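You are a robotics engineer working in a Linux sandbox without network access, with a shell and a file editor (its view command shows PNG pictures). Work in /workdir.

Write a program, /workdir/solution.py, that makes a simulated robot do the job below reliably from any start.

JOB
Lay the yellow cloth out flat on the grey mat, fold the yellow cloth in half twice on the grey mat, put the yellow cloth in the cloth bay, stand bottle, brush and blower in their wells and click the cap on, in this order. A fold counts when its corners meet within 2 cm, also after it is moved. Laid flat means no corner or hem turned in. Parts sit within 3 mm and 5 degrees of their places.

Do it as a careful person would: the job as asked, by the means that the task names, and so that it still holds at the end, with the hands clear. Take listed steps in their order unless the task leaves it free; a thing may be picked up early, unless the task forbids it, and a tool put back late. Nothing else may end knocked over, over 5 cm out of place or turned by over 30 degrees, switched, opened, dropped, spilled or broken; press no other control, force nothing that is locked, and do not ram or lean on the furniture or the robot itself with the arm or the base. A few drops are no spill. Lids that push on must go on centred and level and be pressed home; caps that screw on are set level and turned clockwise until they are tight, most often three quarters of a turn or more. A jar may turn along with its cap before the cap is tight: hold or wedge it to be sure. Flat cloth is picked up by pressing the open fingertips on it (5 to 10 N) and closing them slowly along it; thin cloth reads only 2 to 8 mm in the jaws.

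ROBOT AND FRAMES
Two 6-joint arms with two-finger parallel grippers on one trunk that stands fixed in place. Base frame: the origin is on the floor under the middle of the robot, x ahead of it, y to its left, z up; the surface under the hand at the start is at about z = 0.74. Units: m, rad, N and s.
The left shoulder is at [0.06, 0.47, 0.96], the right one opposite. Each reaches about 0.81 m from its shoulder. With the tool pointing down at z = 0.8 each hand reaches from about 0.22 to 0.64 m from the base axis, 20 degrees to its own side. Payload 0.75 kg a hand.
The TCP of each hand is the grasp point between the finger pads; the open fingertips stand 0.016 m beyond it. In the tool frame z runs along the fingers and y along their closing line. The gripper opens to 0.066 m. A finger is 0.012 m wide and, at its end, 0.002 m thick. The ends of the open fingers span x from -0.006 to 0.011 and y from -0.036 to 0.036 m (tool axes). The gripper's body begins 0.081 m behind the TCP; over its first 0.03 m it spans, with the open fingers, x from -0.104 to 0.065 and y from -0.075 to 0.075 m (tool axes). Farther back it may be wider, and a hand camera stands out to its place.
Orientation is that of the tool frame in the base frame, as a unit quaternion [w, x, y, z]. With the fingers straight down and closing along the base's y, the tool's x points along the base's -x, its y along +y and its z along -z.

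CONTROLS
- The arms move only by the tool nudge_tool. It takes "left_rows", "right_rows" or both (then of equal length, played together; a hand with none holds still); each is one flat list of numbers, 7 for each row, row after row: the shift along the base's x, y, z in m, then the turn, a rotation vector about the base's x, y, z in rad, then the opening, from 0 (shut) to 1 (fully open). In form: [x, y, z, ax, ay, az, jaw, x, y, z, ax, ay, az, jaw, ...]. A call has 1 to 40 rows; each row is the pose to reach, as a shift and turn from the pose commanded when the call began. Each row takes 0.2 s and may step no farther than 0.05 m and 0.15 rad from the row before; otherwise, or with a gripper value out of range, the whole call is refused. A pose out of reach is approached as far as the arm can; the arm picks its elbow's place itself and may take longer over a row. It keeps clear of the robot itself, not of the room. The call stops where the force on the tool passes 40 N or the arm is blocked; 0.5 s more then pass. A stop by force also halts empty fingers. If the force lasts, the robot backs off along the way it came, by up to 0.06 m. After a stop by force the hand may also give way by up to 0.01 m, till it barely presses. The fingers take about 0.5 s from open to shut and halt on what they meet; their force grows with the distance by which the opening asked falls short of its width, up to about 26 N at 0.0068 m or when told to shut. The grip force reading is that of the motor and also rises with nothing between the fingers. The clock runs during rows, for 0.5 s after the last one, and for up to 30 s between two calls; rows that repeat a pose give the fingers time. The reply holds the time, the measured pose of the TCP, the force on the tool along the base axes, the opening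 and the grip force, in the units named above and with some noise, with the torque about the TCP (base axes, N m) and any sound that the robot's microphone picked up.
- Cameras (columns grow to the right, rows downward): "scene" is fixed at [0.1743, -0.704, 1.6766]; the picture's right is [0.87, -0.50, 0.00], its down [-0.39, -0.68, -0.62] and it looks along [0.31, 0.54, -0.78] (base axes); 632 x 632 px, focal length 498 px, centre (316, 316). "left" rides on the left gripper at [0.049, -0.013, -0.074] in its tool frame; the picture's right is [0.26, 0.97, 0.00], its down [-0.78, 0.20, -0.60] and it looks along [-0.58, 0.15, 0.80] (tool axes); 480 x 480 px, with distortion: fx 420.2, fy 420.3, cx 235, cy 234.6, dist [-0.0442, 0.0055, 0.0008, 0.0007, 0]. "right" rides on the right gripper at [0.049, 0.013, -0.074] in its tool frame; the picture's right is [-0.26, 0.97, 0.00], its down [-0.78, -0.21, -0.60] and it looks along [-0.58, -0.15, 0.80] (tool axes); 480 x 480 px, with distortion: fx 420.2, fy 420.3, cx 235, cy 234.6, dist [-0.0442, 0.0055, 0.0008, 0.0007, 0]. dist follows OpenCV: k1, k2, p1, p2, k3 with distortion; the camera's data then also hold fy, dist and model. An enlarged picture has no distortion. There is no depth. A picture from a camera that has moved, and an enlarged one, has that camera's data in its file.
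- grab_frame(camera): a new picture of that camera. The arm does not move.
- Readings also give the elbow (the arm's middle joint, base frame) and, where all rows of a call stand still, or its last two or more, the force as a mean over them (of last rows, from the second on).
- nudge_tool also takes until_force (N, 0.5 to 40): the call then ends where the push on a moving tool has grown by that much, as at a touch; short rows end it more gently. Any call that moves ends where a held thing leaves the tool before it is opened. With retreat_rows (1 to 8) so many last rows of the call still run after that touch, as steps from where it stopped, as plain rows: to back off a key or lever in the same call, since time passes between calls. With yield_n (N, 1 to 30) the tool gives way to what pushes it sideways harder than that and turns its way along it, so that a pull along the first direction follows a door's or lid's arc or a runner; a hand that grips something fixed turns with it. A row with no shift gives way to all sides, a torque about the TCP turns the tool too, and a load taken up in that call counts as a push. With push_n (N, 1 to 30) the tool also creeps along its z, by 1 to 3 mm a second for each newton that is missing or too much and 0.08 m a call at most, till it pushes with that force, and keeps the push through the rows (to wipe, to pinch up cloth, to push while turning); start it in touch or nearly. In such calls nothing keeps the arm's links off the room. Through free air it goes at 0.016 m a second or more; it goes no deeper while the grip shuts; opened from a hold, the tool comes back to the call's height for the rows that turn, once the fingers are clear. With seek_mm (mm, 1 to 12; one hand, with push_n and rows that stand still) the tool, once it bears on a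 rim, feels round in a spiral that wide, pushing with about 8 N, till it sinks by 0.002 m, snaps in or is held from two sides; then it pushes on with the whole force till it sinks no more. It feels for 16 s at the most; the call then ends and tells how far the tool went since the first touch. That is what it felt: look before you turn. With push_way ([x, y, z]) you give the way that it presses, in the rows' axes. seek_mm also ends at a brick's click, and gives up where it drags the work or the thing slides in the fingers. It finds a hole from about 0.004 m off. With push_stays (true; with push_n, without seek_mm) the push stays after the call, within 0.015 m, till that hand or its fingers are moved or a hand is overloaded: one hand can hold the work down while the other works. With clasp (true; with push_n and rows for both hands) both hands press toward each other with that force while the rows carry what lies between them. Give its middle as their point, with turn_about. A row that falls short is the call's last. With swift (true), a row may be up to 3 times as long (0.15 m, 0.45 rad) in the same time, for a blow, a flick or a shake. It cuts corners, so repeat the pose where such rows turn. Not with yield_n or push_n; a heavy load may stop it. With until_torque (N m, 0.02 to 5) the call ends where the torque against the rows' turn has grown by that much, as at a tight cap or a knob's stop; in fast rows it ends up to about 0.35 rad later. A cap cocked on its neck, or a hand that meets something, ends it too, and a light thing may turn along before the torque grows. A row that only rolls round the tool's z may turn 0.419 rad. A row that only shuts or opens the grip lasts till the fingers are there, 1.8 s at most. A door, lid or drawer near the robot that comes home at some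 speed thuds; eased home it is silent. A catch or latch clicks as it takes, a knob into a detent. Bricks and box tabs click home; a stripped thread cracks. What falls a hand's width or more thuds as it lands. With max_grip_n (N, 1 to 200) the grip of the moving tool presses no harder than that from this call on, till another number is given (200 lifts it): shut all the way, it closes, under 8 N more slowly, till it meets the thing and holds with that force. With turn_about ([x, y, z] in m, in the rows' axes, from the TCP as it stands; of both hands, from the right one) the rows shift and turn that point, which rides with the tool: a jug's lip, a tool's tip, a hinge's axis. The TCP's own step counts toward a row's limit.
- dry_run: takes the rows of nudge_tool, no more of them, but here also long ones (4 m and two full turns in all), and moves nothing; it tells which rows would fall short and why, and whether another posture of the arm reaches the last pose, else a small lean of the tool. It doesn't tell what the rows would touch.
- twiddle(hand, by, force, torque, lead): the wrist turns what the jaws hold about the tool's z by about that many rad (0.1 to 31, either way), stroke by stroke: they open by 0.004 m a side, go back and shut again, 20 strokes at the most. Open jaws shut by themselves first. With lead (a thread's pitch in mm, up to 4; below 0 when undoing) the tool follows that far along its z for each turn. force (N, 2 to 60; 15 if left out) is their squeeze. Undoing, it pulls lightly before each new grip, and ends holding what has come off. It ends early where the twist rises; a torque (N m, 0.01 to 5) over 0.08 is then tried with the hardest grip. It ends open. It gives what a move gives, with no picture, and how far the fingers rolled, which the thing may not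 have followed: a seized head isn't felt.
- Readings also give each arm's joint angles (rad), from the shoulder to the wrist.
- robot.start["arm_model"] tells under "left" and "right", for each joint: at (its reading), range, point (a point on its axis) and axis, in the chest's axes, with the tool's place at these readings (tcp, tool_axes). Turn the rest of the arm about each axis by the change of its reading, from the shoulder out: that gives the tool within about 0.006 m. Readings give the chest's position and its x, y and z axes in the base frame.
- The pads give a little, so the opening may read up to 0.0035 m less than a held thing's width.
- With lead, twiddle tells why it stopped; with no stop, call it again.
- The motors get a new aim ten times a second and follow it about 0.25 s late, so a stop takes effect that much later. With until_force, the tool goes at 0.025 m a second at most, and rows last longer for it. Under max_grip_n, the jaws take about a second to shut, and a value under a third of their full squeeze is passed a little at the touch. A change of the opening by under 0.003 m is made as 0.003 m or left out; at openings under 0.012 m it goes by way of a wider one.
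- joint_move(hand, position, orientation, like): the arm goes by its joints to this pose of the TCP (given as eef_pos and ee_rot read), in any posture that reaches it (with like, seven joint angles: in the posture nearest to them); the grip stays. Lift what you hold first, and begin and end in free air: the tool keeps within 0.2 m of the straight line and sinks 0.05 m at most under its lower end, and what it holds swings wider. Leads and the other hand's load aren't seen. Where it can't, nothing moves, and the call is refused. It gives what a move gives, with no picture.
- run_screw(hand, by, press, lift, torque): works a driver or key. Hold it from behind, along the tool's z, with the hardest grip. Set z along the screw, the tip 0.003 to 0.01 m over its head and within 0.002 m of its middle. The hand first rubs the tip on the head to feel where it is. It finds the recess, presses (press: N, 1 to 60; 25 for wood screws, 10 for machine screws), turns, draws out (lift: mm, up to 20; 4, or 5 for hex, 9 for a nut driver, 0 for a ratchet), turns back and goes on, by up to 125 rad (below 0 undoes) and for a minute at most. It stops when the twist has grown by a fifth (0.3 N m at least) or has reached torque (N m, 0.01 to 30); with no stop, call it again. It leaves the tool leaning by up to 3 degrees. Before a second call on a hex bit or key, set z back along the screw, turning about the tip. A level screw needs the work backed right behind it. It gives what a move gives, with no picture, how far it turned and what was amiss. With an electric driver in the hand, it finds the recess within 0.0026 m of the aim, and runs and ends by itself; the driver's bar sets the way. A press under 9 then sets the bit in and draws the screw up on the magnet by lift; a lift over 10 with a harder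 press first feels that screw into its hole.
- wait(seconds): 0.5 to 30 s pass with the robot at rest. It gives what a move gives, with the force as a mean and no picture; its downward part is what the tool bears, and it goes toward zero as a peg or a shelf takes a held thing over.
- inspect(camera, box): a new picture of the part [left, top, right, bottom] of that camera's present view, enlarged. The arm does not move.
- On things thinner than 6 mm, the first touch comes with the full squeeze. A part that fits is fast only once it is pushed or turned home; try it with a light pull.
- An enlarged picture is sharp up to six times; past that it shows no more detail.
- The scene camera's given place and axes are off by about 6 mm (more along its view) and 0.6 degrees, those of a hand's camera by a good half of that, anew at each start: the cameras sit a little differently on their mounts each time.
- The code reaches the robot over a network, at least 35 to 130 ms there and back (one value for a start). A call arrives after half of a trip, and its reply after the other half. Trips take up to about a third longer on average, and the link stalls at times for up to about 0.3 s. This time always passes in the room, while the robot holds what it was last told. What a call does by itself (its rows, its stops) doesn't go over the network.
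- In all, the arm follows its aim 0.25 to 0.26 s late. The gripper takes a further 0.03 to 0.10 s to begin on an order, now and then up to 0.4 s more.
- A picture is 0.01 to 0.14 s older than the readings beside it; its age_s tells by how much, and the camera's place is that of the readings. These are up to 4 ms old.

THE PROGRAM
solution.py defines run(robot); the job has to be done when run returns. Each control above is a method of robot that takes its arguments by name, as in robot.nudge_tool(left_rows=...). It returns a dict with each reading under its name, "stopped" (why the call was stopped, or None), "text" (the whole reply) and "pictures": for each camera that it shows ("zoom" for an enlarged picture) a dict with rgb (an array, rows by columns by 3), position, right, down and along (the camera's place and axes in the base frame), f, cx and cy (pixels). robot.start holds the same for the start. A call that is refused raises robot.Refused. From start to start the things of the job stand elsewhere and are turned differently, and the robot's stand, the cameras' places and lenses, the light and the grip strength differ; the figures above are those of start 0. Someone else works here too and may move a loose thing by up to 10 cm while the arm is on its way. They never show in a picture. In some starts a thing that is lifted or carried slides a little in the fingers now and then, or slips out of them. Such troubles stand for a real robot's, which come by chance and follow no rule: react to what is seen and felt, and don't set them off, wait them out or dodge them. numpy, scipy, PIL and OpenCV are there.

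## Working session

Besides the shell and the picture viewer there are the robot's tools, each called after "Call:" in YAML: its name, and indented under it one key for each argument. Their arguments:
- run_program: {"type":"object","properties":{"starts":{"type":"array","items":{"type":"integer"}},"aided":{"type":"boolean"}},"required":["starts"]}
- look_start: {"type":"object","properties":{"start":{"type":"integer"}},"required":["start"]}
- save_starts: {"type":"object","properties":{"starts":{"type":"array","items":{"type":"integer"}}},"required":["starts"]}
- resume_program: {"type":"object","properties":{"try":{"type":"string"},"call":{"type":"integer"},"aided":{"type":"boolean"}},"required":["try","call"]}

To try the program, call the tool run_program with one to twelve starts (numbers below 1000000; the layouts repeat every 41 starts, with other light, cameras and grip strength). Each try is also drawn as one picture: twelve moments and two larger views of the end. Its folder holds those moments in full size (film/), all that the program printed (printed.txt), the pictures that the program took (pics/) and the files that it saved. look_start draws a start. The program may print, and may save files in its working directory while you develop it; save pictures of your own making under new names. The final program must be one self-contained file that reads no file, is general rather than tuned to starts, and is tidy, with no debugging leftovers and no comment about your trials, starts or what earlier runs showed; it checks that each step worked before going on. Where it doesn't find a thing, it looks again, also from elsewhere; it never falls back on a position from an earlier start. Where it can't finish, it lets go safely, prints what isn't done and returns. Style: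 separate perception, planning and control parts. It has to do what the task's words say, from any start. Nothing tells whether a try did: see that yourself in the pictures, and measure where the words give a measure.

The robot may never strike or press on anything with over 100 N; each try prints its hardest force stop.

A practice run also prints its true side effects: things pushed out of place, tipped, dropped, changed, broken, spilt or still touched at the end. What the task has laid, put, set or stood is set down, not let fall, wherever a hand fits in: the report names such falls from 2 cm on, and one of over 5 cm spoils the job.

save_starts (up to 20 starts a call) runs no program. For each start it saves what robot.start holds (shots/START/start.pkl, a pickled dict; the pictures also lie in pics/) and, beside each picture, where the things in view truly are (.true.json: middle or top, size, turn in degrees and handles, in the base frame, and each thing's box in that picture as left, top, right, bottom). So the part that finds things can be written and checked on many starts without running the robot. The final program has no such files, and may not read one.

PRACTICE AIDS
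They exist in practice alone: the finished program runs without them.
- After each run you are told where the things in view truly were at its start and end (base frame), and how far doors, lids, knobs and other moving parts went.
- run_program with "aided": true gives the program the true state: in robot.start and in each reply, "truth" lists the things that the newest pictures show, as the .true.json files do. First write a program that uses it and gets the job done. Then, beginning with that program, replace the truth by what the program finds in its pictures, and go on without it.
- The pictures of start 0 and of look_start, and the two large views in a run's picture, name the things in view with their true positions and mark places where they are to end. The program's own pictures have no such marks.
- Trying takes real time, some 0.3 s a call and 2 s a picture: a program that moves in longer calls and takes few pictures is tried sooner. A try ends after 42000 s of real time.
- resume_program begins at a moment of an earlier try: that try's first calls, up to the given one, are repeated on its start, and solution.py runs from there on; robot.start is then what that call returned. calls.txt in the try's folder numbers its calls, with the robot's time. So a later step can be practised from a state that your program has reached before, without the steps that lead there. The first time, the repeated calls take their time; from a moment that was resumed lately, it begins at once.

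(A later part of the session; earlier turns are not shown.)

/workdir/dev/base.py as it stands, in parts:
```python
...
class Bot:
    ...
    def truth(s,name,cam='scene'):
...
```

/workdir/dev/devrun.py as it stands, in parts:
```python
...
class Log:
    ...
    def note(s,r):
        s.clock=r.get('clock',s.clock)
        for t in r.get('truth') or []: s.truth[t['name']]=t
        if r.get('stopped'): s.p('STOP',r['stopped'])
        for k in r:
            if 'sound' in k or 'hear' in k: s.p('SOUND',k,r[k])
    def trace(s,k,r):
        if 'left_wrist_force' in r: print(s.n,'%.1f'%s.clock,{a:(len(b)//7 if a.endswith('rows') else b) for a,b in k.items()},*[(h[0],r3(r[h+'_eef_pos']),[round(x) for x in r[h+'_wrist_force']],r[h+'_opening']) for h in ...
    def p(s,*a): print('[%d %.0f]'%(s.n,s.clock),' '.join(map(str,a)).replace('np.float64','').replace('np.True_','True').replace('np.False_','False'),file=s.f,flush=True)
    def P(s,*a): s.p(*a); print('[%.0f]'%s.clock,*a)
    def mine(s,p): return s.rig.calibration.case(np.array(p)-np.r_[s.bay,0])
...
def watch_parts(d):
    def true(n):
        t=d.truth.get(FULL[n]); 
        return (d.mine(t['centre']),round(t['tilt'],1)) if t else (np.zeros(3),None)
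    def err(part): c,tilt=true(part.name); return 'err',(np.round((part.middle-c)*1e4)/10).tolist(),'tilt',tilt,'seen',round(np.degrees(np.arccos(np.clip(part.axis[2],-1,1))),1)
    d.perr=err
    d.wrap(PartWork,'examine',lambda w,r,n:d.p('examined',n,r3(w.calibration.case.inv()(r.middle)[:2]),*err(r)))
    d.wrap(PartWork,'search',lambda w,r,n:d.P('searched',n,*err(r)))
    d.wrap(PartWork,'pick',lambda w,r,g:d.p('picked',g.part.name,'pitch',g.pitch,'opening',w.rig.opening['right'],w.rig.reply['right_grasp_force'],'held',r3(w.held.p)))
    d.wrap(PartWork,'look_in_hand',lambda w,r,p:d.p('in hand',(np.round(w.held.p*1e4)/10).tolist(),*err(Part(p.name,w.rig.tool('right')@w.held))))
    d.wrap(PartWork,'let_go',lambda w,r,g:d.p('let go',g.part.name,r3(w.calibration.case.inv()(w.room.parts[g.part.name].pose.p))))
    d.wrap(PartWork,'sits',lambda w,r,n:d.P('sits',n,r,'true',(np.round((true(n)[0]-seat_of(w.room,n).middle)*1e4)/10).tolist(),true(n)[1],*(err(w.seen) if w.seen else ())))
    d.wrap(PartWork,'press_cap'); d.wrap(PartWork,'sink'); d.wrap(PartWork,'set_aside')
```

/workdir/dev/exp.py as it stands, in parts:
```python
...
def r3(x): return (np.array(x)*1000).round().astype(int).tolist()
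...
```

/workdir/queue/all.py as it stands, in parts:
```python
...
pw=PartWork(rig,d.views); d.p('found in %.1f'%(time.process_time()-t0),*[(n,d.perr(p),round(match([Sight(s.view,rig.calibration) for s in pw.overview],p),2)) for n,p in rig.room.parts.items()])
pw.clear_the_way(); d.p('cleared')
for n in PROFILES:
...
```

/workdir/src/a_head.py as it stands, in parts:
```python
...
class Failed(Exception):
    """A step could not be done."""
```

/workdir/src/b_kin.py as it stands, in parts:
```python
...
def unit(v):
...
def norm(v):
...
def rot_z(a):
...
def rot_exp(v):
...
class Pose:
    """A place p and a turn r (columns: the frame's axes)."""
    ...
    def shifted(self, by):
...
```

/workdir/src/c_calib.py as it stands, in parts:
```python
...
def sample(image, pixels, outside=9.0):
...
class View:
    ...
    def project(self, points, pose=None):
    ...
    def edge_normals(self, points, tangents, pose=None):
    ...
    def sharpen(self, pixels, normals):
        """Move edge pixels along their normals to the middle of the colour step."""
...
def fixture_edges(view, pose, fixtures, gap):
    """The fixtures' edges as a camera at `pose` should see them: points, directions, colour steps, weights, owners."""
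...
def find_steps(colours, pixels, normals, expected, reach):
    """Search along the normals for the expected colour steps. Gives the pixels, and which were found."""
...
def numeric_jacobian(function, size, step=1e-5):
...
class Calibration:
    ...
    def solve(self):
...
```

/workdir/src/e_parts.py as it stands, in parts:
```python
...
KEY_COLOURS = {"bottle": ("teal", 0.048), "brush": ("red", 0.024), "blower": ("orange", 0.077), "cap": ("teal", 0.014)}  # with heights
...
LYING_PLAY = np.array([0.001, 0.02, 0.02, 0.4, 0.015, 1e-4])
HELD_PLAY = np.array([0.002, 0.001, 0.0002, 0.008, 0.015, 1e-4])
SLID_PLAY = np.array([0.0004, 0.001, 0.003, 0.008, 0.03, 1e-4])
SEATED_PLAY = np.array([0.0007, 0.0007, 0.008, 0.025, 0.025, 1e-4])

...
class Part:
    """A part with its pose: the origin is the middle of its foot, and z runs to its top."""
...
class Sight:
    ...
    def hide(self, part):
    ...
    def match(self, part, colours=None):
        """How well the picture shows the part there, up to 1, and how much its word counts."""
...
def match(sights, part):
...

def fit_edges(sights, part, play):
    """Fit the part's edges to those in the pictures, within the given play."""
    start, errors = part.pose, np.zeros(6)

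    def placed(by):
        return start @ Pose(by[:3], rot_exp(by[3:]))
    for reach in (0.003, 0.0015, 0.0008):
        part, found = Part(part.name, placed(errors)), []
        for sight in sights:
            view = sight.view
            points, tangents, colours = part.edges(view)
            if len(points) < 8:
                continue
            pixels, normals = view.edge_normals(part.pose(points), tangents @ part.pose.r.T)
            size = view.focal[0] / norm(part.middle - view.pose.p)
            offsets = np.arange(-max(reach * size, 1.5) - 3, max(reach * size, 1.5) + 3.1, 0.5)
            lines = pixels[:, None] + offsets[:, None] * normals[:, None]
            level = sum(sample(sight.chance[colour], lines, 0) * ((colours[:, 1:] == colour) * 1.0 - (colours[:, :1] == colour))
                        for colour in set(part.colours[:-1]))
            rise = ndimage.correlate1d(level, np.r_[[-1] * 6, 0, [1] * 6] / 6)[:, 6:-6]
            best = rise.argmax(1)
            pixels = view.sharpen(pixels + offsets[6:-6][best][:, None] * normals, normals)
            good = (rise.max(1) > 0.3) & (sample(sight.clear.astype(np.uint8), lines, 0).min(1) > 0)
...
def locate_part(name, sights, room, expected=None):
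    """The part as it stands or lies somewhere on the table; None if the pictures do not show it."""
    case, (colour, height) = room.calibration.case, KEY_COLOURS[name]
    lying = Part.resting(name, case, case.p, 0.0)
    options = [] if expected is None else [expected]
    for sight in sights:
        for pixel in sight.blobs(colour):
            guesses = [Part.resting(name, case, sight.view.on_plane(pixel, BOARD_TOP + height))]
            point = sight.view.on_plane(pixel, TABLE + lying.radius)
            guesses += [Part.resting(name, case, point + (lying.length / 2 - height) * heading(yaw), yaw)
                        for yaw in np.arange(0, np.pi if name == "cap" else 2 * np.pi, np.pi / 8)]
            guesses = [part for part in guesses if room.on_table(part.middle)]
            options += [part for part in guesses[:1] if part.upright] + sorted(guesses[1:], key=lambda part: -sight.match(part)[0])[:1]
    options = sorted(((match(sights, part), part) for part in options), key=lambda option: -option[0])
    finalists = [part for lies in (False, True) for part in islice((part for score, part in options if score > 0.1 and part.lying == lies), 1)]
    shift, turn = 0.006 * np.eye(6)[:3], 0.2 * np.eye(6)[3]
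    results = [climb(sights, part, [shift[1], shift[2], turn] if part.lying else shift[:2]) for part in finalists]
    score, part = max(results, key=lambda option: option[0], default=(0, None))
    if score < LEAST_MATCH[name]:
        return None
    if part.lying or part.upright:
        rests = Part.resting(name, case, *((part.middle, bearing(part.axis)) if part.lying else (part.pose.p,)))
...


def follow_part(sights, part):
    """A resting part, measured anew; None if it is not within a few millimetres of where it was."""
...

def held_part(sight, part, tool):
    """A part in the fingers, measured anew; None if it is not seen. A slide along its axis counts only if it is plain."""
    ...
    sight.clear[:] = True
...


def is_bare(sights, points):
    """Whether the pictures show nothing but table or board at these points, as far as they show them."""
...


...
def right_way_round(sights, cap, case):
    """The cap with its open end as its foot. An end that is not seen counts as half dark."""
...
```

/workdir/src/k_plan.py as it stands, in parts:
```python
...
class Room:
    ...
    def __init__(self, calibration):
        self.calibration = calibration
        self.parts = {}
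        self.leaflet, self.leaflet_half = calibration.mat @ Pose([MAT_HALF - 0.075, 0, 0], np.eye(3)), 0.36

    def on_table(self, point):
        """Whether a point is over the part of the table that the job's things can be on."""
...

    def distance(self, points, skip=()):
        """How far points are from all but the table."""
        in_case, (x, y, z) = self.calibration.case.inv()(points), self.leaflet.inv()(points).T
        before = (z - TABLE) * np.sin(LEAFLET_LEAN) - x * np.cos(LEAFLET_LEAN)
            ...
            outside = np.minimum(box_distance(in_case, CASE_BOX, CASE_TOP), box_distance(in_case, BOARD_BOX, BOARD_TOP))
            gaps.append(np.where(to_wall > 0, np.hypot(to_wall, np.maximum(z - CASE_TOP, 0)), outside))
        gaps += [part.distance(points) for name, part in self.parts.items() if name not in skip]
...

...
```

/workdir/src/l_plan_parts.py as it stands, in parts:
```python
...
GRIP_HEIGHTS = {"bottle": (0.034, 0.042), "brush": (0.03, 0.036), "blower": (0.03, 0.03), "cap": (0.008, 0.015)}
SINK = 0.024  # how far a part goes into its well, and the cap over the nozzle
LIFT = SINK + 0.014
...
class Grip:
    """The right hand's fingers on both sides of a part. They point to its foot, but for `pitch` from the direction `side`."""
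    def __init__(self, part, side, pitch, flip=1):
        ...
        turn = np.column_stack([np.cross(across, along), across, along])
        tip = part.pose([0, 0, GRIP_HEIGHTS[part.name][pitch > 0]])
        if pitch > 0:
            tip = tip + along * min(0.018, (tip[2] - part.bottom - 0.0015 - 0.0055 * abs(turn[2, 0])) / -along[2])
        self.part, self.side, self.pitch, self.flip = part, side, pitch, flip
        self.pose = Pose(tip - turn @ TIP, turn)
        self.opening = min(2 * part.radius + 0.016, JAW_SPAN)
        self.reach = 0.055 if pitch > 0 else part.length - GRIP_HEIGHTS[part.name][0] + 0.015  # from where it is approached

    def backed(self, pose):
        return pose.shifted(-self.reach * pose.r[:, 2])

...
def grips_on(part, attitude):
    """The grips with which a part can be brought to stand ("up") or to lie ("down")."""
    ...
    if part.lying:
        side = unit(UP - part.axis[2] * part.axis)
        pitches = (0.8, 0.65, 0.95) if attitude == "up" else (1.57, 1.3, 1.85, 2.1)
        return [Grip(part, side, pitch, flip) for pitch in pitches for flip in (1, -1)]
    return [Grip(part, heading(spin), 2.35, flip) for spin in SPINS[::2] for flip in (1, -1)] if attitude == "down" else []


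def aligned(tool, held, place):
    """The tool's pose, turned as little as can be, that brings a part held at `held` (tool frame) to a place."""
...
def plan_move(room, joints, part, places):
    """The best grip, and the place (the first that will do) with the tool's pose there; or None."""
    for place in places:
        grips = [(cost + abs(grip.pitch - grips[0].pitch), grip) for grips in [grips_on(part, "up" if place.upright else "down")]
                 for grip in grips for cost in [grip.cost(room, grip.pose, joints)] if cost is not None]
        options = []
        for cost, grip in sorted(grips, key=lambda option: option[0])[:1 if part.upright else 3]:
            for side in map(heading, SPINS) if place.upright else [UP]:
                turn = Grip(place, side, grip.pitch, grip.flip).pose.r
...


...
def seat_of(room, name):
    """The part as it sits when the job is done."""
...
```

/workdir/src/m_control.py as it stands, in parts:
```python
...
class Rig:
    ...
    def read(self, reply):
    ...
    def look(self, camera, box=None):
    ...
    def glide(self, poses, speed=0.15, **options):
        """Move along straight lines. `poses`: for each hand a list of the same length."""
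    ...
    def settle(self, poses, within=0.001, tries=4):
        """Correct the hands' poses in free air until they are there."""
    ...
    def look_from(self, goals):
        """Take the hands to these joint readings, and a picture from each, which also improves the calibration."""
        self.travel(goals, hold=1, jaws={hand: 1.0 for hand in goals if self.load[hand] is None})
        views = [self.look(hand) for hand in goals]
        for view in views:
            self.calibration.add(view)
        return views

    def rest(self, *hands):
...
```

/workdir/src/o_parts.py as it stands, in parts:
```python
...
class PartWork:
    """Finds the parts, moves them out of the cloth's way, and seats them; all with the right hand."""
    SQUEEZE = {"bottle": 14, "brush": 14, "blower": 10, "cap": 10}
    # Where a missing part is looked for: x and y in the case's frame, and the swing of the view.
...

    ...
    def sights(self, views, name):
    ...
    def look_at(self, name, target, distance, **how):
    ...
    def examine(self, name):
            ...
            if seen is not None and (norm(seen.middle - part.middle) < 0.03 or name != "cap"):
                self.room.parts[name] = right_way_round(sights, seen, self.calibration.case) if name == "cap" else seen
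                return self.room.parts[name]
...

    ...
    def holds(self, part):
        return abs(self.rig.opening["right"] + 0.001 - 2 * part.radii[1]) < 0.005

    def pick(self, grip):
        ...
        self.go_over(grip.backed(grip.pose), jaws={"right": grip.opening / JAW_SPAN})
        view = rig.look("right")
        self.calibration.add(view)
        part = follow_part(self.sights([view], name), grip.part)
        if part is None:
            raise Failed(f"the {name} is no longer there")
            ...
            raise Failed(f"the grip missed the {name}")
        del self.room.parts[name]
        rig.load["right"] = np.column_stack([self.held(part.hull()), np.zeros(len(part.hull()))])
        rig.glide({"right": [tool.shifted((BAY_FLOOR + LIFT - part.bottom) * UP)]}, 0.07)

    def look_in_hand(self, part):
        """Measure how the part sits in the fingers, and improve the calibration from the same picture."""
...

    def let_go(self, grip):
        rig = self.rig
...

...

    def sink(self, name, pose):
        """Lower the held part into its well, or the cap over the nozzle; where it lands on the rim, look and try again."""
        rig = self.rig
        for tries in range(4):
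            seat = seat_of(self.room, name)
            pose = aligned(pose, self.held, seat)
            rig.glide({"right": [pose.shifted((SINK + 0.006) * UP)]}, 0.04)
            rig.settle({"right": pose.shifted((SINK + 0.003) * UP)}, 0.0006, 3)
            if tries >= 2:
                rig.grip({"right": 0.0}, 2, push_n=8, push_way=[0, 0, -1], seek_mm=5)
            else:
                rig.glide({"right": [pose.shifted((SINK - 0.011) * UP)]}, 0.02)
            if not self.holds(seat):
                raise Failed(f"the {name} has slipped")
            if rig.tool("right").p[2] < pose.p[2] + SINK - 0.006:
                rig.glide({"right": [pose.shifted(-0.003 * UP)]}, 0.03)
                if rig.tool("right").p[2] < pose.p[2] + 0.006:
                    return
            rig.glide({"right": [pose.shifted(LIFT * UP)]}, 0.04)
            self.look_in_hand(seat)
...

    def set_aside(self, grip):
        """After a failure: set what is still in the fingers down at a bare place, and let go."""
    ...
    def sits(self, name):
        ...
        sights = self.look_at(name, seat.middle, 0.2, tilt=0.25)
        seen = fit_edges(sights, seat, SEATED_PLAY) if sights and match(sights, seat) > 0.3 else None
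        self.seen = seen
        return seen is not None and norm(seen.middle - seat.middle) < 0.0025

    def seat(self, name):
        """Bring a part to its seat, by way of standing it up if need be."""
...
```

```bash
cd /workdir; python - <<'E'
p='/workdir/src/e_parts.py'; s=open(p).read()
s=s.replace('''HELD_PLAY = np.array([0.002, 0.001, 0.0002, 0.008, 0.015, 1e-4])
SLID_PLAY = np.array([0.0004, 0.001, 0.003, 0.008, 0.03, 1e-4])
SEATED_PLAY = np.array([0.0007, 0.0007, 0.008, 0.025, 0.025, 1e-4])''','''GRIPPED_PLAY = np.array([0.003, 0.001, 0.0002, 0.006, 0.006, 1e-4])
CARRIED_PLAY = np.array([0.0003, 0.0005, 0.0006, 0.006, 0.02, 1e-4])
SEATED_PLAY = np.array([0.0007, 0.0007, 0.008, 0.025, 0.025, 1e-4])''')
s=s.replace('''def fit_edges(sights, part, play):
    """Fit the part's edges to those in the pictures, within the given play."""
    start, errors = part.pose, np.zeros(6)

    def placed(by):
        return start @ Pose(by[:3], rot_exp(by[3:]))''','''def fit_edges(sights, part, play, pivot=0.0):
    """Fit the part's edges to those in the pictures, within the given play about a height on its axis; or None."""
    start, errors = part.pose.shifted(pivot * part.axis), np.zeros(6)

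    def placed(by):
        return start @ Pose(by[:3], rot_exp(by[3:])) @ Pose(-pivot * UP, np.eye(3))''')
a=s.index('def held_part('); b=s.index('def is_bare(')
s=s[:a]+'''def held_part(sight, part, tool, lifted):
    """A part in the fingers, measured anew. Once it is lifted, it may have slid along its axis and turned between the pads."""
    sight.clear[:] = True
    turn = np.column_stack([np.cross(tool.r[:, 1], part.axis), tool.r[:, 1], part.axis])
    options = [(sight.match(slid, set(part.colours[:-1]) - {"black"})[0] - 0.05 * (abs(slide) > 0.001), slid)
               for slide in (np.r_[-0.044:-0.003:0.002, 0, 0.004:0.013:0.002] if lifted else [0])
               for slid in [Part(part.name, Pose(part.pose.p + slide * part.axis, turn))]]
    score, best = max(options, key=lambda option: option[0])
    play = CARRIED_PLAY if lifted else GRIPPED_PLAY
    if lifted and abs(part.axis @ UP) < 0.9:
        return part
    return (fit_edges([sight], best, play, best.pose.inv()(tool.p)[2]) if score > 0.25 else None) or part


def follow_case(sight, case, reach=0.004):
    """The case is loose: its frame as the edges of its block and wells now show it."""
    view, colours, errors = sight.view, sight.view.colours(), np.zeros(3)
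    size = view.focal[0] / norm(case([0.128, 0, CASE_TOP]) - view.pose.p)
    play = np.array([reach, reach, 4 * reach])

    def placed(by):
        return case @ Pose([0.128 + by[0], by[1], 0], rot_z(by[2])) @ Pose([-0.128, 0, 0], np.eye(3))
    for pixels_off in np.maximum(reach * size * np.array([1, 0.6, 0.3, 0]), 2):
        points, tangents, expected, weights, _ = fixture_edges(view, view.pose, {"case": placed(errors)}, 2.5)
        pixels, normals = view.edge_normals(points, tangents)
        pixels, found = find_steps(colours, pixels, normals, expected, pixels_off)
        found &= (weights == 1) & (sample(sight.clear.astype(np.uint8), pixels, 0) > 0)
        if found.sum() < 15:
            return case
        local, pixels, normals = placed(errors).inv()(points[found]), view.sharpen(pixels, normals)[found], normals[found]
        for _ in range(3):
            residuals, slopes = numeric_jacobian(lambda by: ((view.project(placed(errors + by)(local)) - pixels) * normals).sum(1), 3)
            trust = 0.3 / (max(0.6, pixels_off / 5) ** 2 + residuals ** 2)
            errors -= np.linalg.solve(slopes.T @ (trust[:, None] * slopes) + np.diag(play ** -2.0),
                                      slopes.T @ (trust * residuals) + errors / play ** 2)
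    return placed(errors)


'''+s[b:]
s=s.replace("case, (colour, height) = room.calibration.case, KEY_COLOURS[name]","case, (colour, height) = room.case, KEY_COLOURS[name]")
open(p,'w').write(s)

p='/workdir/src/k_plan.py'; s=open(p).read()
s=s.replace('''        self.parts = {}
''','''        self.parts, self.bay_filled = {}, False
        self.pushed_case = None  # the case's frame, once it has been touched
''').replace('''    def on_table(self, point):''','''    @property
    def case(self):
        return self.pushed_case or self.calibration.case

    def on_table(self, point):''').replace("in_case, (x, y, z) = self.calibration.case.inv()(points)","in_case, (x, y, z) = self.case.inv()(points)").replace("gaps.append(np.where(to_wall > 0, np.hypot","gaps.append(np.where((to_wall > 0) & (not self.bay_filled), np.hypot")
open(p,'w').write(s)

p='/workdir/src/m_control.py'; s=open(p).read()
s=s.replace('''        views = [self.look(hand) for hand in goals]
        for view in views:
            self.calibration.add(view)
        return views
''','''        return [self.learn(hand) for hand in goals]

    def learn(self, hand):
        """A picture from a hand. As long as the case is untouched, it also improves the calibration."""
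        view = self.look(hand)
        if self.room.pushed_case is None:
            self.calibration.add(view)
        return view
''').replace('''and a picture from each, which also improves the calibration."""''','''and a picture from each."""''')
open(p,'w').write(s)

p='/workdir/src/l_plan_parts.py'; s=open(p).read()
s=s.replace('''        tip = part.pose([0, 0, GRIP_HEIGHTS[part.name][pitch > 0]])
        if pitch > 0:
            tip = tip + along * min(0.018, (tip[2] - part.bottom - 0.0015 - 0.0055 * abs(turn[2, 0])) / -along[2])
        self.part, self.side, self.pitch, self.flip = part, side, pitch, flip
        self.pose = Pose(tip - turn @ TIP, turn)
        self.opening = min(2 * part.radius + 0.016, JAW_SPAN)
''','''        self.part, self.side, self.pitch, self.flip = part, side, pitch, flip
        self.opening = 2 * part.radius + 0.016
        point = part.pose([0, 0, GRIP_HEIGHTS[part.name][pitch > 0]])
        room_below = point[2] - part.bottom - 0.0015 - np.abs(turn[2, :2]) @ [0.0055, self.opening / 2]
        self.depth = min(0.018, room_below / -along[2]) if pitch > 0 else 0.0  # of the fingertips beyond the part's axis
        self.pose = Pose(point + self.depth * along - turn @ TIP, turn)
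''')
s=s.replace('''        side = unit(UP - part.axis[2] * part.axis)
        pitches = (0.8, 0.65, 0.95) if attitude == "up" else (1.57, 1.3, 1.85, 2.1)
        return [Grip(part, side, pitch, flip) for pitch in pitches for flip in (1, -1)]
''','''        sides = [rot_exp(roll * part.axis) @ unit(UP - part.axis[2] * part.axis) for roll in (0, 0.15, -0.15, 0.3, -0.3)]
        pitches = (0.8, 0.65, 0.95) if attitude == "up" else (1.57, 1.3, 1.85, 2.1)
        return [grip for how in product(sides, pitches, (1, -1)) for grip in [Grip(part, *how)] if grip.depth > 0.005]
''')
s=s.replace('''    for place in places:
        grips = [(cost + abs(grip.pitch - grips[0].pitch), grip) for grips in [grips_on(part, "up" if place.upright else "down")]
                 for grip in grips for cost in [grip.cost(room, grip.pose, joints)] if cost is not None]
        options = []
        for cost, grip in sorted(grips, key=lambda option: option[0])[:1 if part.upright else 3]:
''','''    grips = grips_on(part, "up" if places[0].upright else "down") if places else []
    grips = [(cost + abs(grip.pitch - grips[0].pitch) + 4 * abs(grip.pose.r[2, 1]), grip)
             for grip in grips for cost in [grip.cost(room, grip.pose, joints)] if cost is not None]
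    for place in places:
        options = []
        for cost, grip in sorted(grips, key=lambda option: option[0])[:1 if part.upright else 3]:
''')
s=s.replace("room.calibration.case","room.case")
open(p,'w').write(s)

p='/workdir/src/o_parts.py'; s=open(p).read()
s=s.replace('SQUEEZE = {"bottle": 14, "brush": 14, "blower": 10, "cap": 10}','SQUEEZE = {"bottle": 16, "brush": 14, "blower": 7, "cap": 10}')
s=s.replace('''        return abs(self.rig.opening["right"] + 0.001 - 2 * part.radii[1]) < 0.005
''','''        give = 0.014 if part.name == "blower" else 0.004
        return 2 * part.radii[1] - give < self.rig.opening["right"] < 2 * part.radii[1] + 0.003
''')
s=s.replace('''        view = rig.look("right")
        self.calibration.add(view)
        part = follow_part(self.sights([view], name), grip.part)
''','''        part = follow_part(self.sights([rig.learn("right")], name), grip.part)
''')
s=s.replace('''        del self.room.parts[name]
''','''        del self.room.parts[name]
        self.look_in_hand(part, False)
''')
a=s.index('    def look_in_hand('); b=s.index('    def let_go(')
s=s[:a]+'''    def look_in_hand(self, part, lifted=True):
        """Measure how the part sits in the fingers and, over the wells, where the case is."""
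        if not self.holds(part):
            raise Failed(f"the {part.name} has slipped out")
        tool = self.rig.tool("right")
        part, (sight,) = Part(part.name, tool @ self.held), self.sights([self.rig.look("right")], part.name)
        if self.room.pushed_case and norm(self.room.case.inv()(part.middle)[:2] - [0.128, 0]) < 0.08:
            sight.hide(part)
            self.room.pushed_case = follow_case(sight, self.room.case)
        self.held = tool.inv() @ held_part(sight, part, tool, lifted).pose

'''+s[b:]
a=s.index('    def sink('); b=s.index('    def set_aside(')
s=s[:a]+'''    def sink(self, name, pose):
        """Lower the held part into its well, or the cap over the nozzle; where it lands on the rim, look and try again."""
        rig = self.rig
        for x, y in 0.0015 * np.array([(0, 0), (0, 0), (1, 0), (-1, 0), (0, 1), (0, -1)]):
            seat = seat_of(self.room, name)
            pose = aligned(pose, self.held, seat).shifted([x, y, 0])
            rig.glide({"right": [pose.shifted((SINK + 0.007) * UP)]}, 0.04)
            rig.settle({"right": pose.shifted((SINK + 0.004) * UP)}, 0.0006, 3)
            rig.glide({"right": [pose.shifted((SINK - 0.009) * UP)]}, 0.02)
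            if rig.tool("right").p[2] < pose.p[2] + SINK - 0.005:
                rig.glide({"right": [pose.shifted(-0.002 * UP)]}, 0.03)
                self.look_in_hand(seat)
                if (rig.tool("right") @ self.held).p[2] < seat.pose.p[2] + 0.009:
                    return
            rig.glide({"right": [aligned(pose, self.held, seat).shifted(LIFT * UP)]}, 0.04)
            self.look_in_hand(seat)
        raise Failed(f"the {name} does not go in")

'''+s[b:]
s=s.replace('''        seen = fit_edges(sights, seat, SEATED_PLAY) if sights and match(sights, seat) > 0.3 else None
        self.seen = seen
        return seen is not None and norm(seen.middle - seat.middle) < 0.0025
''','''        for sight in sights:
            self.room.pushed_case = follow_case(sight, self.room.case, 0.008)
        seat = seat_of(self.room, name)
        seen = fit_edges(sights, seat, SEATED_PLAY) if sights and match(sights, seat) > 0.3 else None
        self.seen = seen
        return seen is not None and norm(seen.middle - seat.middle) < 0.004
''')
s=s.replace('''    def seat(self, name):''','''    def find_case(self):
        self.room.pushed_case, self.room.bay_filled = self.room.case, True
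        for sight in self.look_at(None, self.room.case([0.128, 0, CASE_TOP]), 0.3, tilt=0.0):
            self.room.pushed_case = follow_case(sight, self.room.case, 0.02)

    def seat(self, name):''')
s=s.replace("right_way_round(sights, seen, self.calibration.case)","right_way_round(sights, seen, self.room.case)")
open(p,'w').write(s)

p='/workdir/dev/devrun.py'; s=open(p).read()
s=s.replace("""lambda w,r,p:d.p('in hand',""","""lambda w,r,p,lifted=True:d.p('in hand' if lifted else 'gripped','case',case_err(w),""")
s=s.replace("""    d.perr=err
""","""    d.perr=err
    def case_err(w):
        t=d.truth['cloth bay']; c=d.mine(t['top']); return r3((w.room.case.p-c)[:2]),r3((c-w.calibration.case.p)[:2])
""")
s=s.replace("""        for k in r:
            if 'sound' in k or 'hear' in k: s.p('SOUND',k,r[k])
""","""        for k in r:
            if 'sound' in k or 'hear' in k: s.p('SOUND',k,r[k])
        if any(x in r.get('text','') for x in ('click','thud','sound','heard')): s.p('TEXT',[l for l in r['text'].split('\\n') if any(x in l for x in ('click','thud','sound','heard'))],[k for k in r if not k.startswith(('left','right'))])
""")
open(p,'w').write(s)
E
sed -i "s/pw.clear_the_way(); d.p('cleared')/pw.clear_the_way(); d.p('cleared'); pw.find_case()/; /reply\['text'\]/d" queue/all.py; cat queue/all.py; cd dev; python t_pplan.py 26,40,17,5,14,23,31,39
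```

```text
dev_start(d,rig,False); d.stage='parts'; watch_parts(d); t0=time.process_time()
pw=PartWork(rig,d.views); d.p('found in %.1f'%(time.process_time()-t0),*[(n,d.perr(p),round(match([Sight(s.view,rig.calibration) for s in pw.overview],p),2)) for n,p in rig.room.parts.items()])
pw.clear_the_way(); d.p('cleared'); pw.find_case()
for n in PROFILES:
    d.stage=n; pw.seat(n)
rig.rest('right')
26 3s bot^(0.00 0.1 0.1 h87 @[-85, -175]) | bot=(0.00 0.0 0.3 h55) bru=(0.00 0.1 1.0 h63) blo^(0.80 0.9 0.0 h103 @[-110, -200]) blo=(0.00 0.0 1.0 h55) cap=(0.00 1.0 1.2 h139)
40 2s bot^(0.80 0.3 0.9 h239 @[-110, -175]) | bot=(0.00 0.0 0.3 h56) bru=(0.00 0.2 1.0 h66) blo=(0.00 0.1 1.0 h62) cap=(0.00 1.0 1.2 h142)
17 2s bot^(0.95 0.1 0.9 h175 @[-110, -175]) | bot=(0.00 0.0 0.3 h56) bru=(0.00 0.1 1.0 h66) blo=(0.00 0.0 1.0 h63) cap=(0.00 0.8 1.2 h139)
5 3s bot^(0.95 0.1 1.4 h115 @[-143, 45]) cap^(0.80 0.7 1.0 h176 @[-110, -175]) | bot=(0.00 0.0 0.3 h65) bru=(0.00 0.2 1.0 h67) blo=(0.00 0.0 1.0 h63) cap=(0.00 0.0 1.3 h131)
14 2s | bot=(0.00 0.1 0.3 h65) bru=(0.00 0.1 1.0 h64) blo=(0.00 0.0 1.0 h64) cap_(1.85 0.0 0.1 h113 @[-160, -175]) cap^(0.95 0.3 1.3 h115 @[-160, -175]) cap=(0.00 0.1 1.3 h134)
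23 3s bot^(0.00 0.0 0.1 h83 @[-110, -175]) | bot=(0.00 0.0 0.3 h58) bru=(0.00 0.2 1.0 h65) blo=(0.00 0.1 1.0 h65) cap_(1.85 0.7 0.1 h113 @[-160, -175]) cap^(0.95 0.3 1.3 h115 @[-160, -175]) cap=(0.00 0.1 1.3 h134)
31 2s bot^(0.00 0.1 0.0 h52 @[-143, 45]) | bot=(0.00 0.0 0.3 h65) bru^(0.95 0.8 0.4 h169 @[-135, -175]) bru=(0.00 0.0 1.0 h57) blo=(0.00 0.0 1.0 h64) cap=(0.00 0.8 1.3 h138)
39 2s bot^(0.00 0.1 0.1 h143 @[-143, -90]) | bot=(0.00 0.1 0.3 h61) bru=(0.00 0.2 1.0 h64) blo^(0.95 0.1 1.1 h114 @[-110, -200]) blo=(0.00 0.0 1.0 h55) cap=(0.00 1.0 1.2 h139)
```

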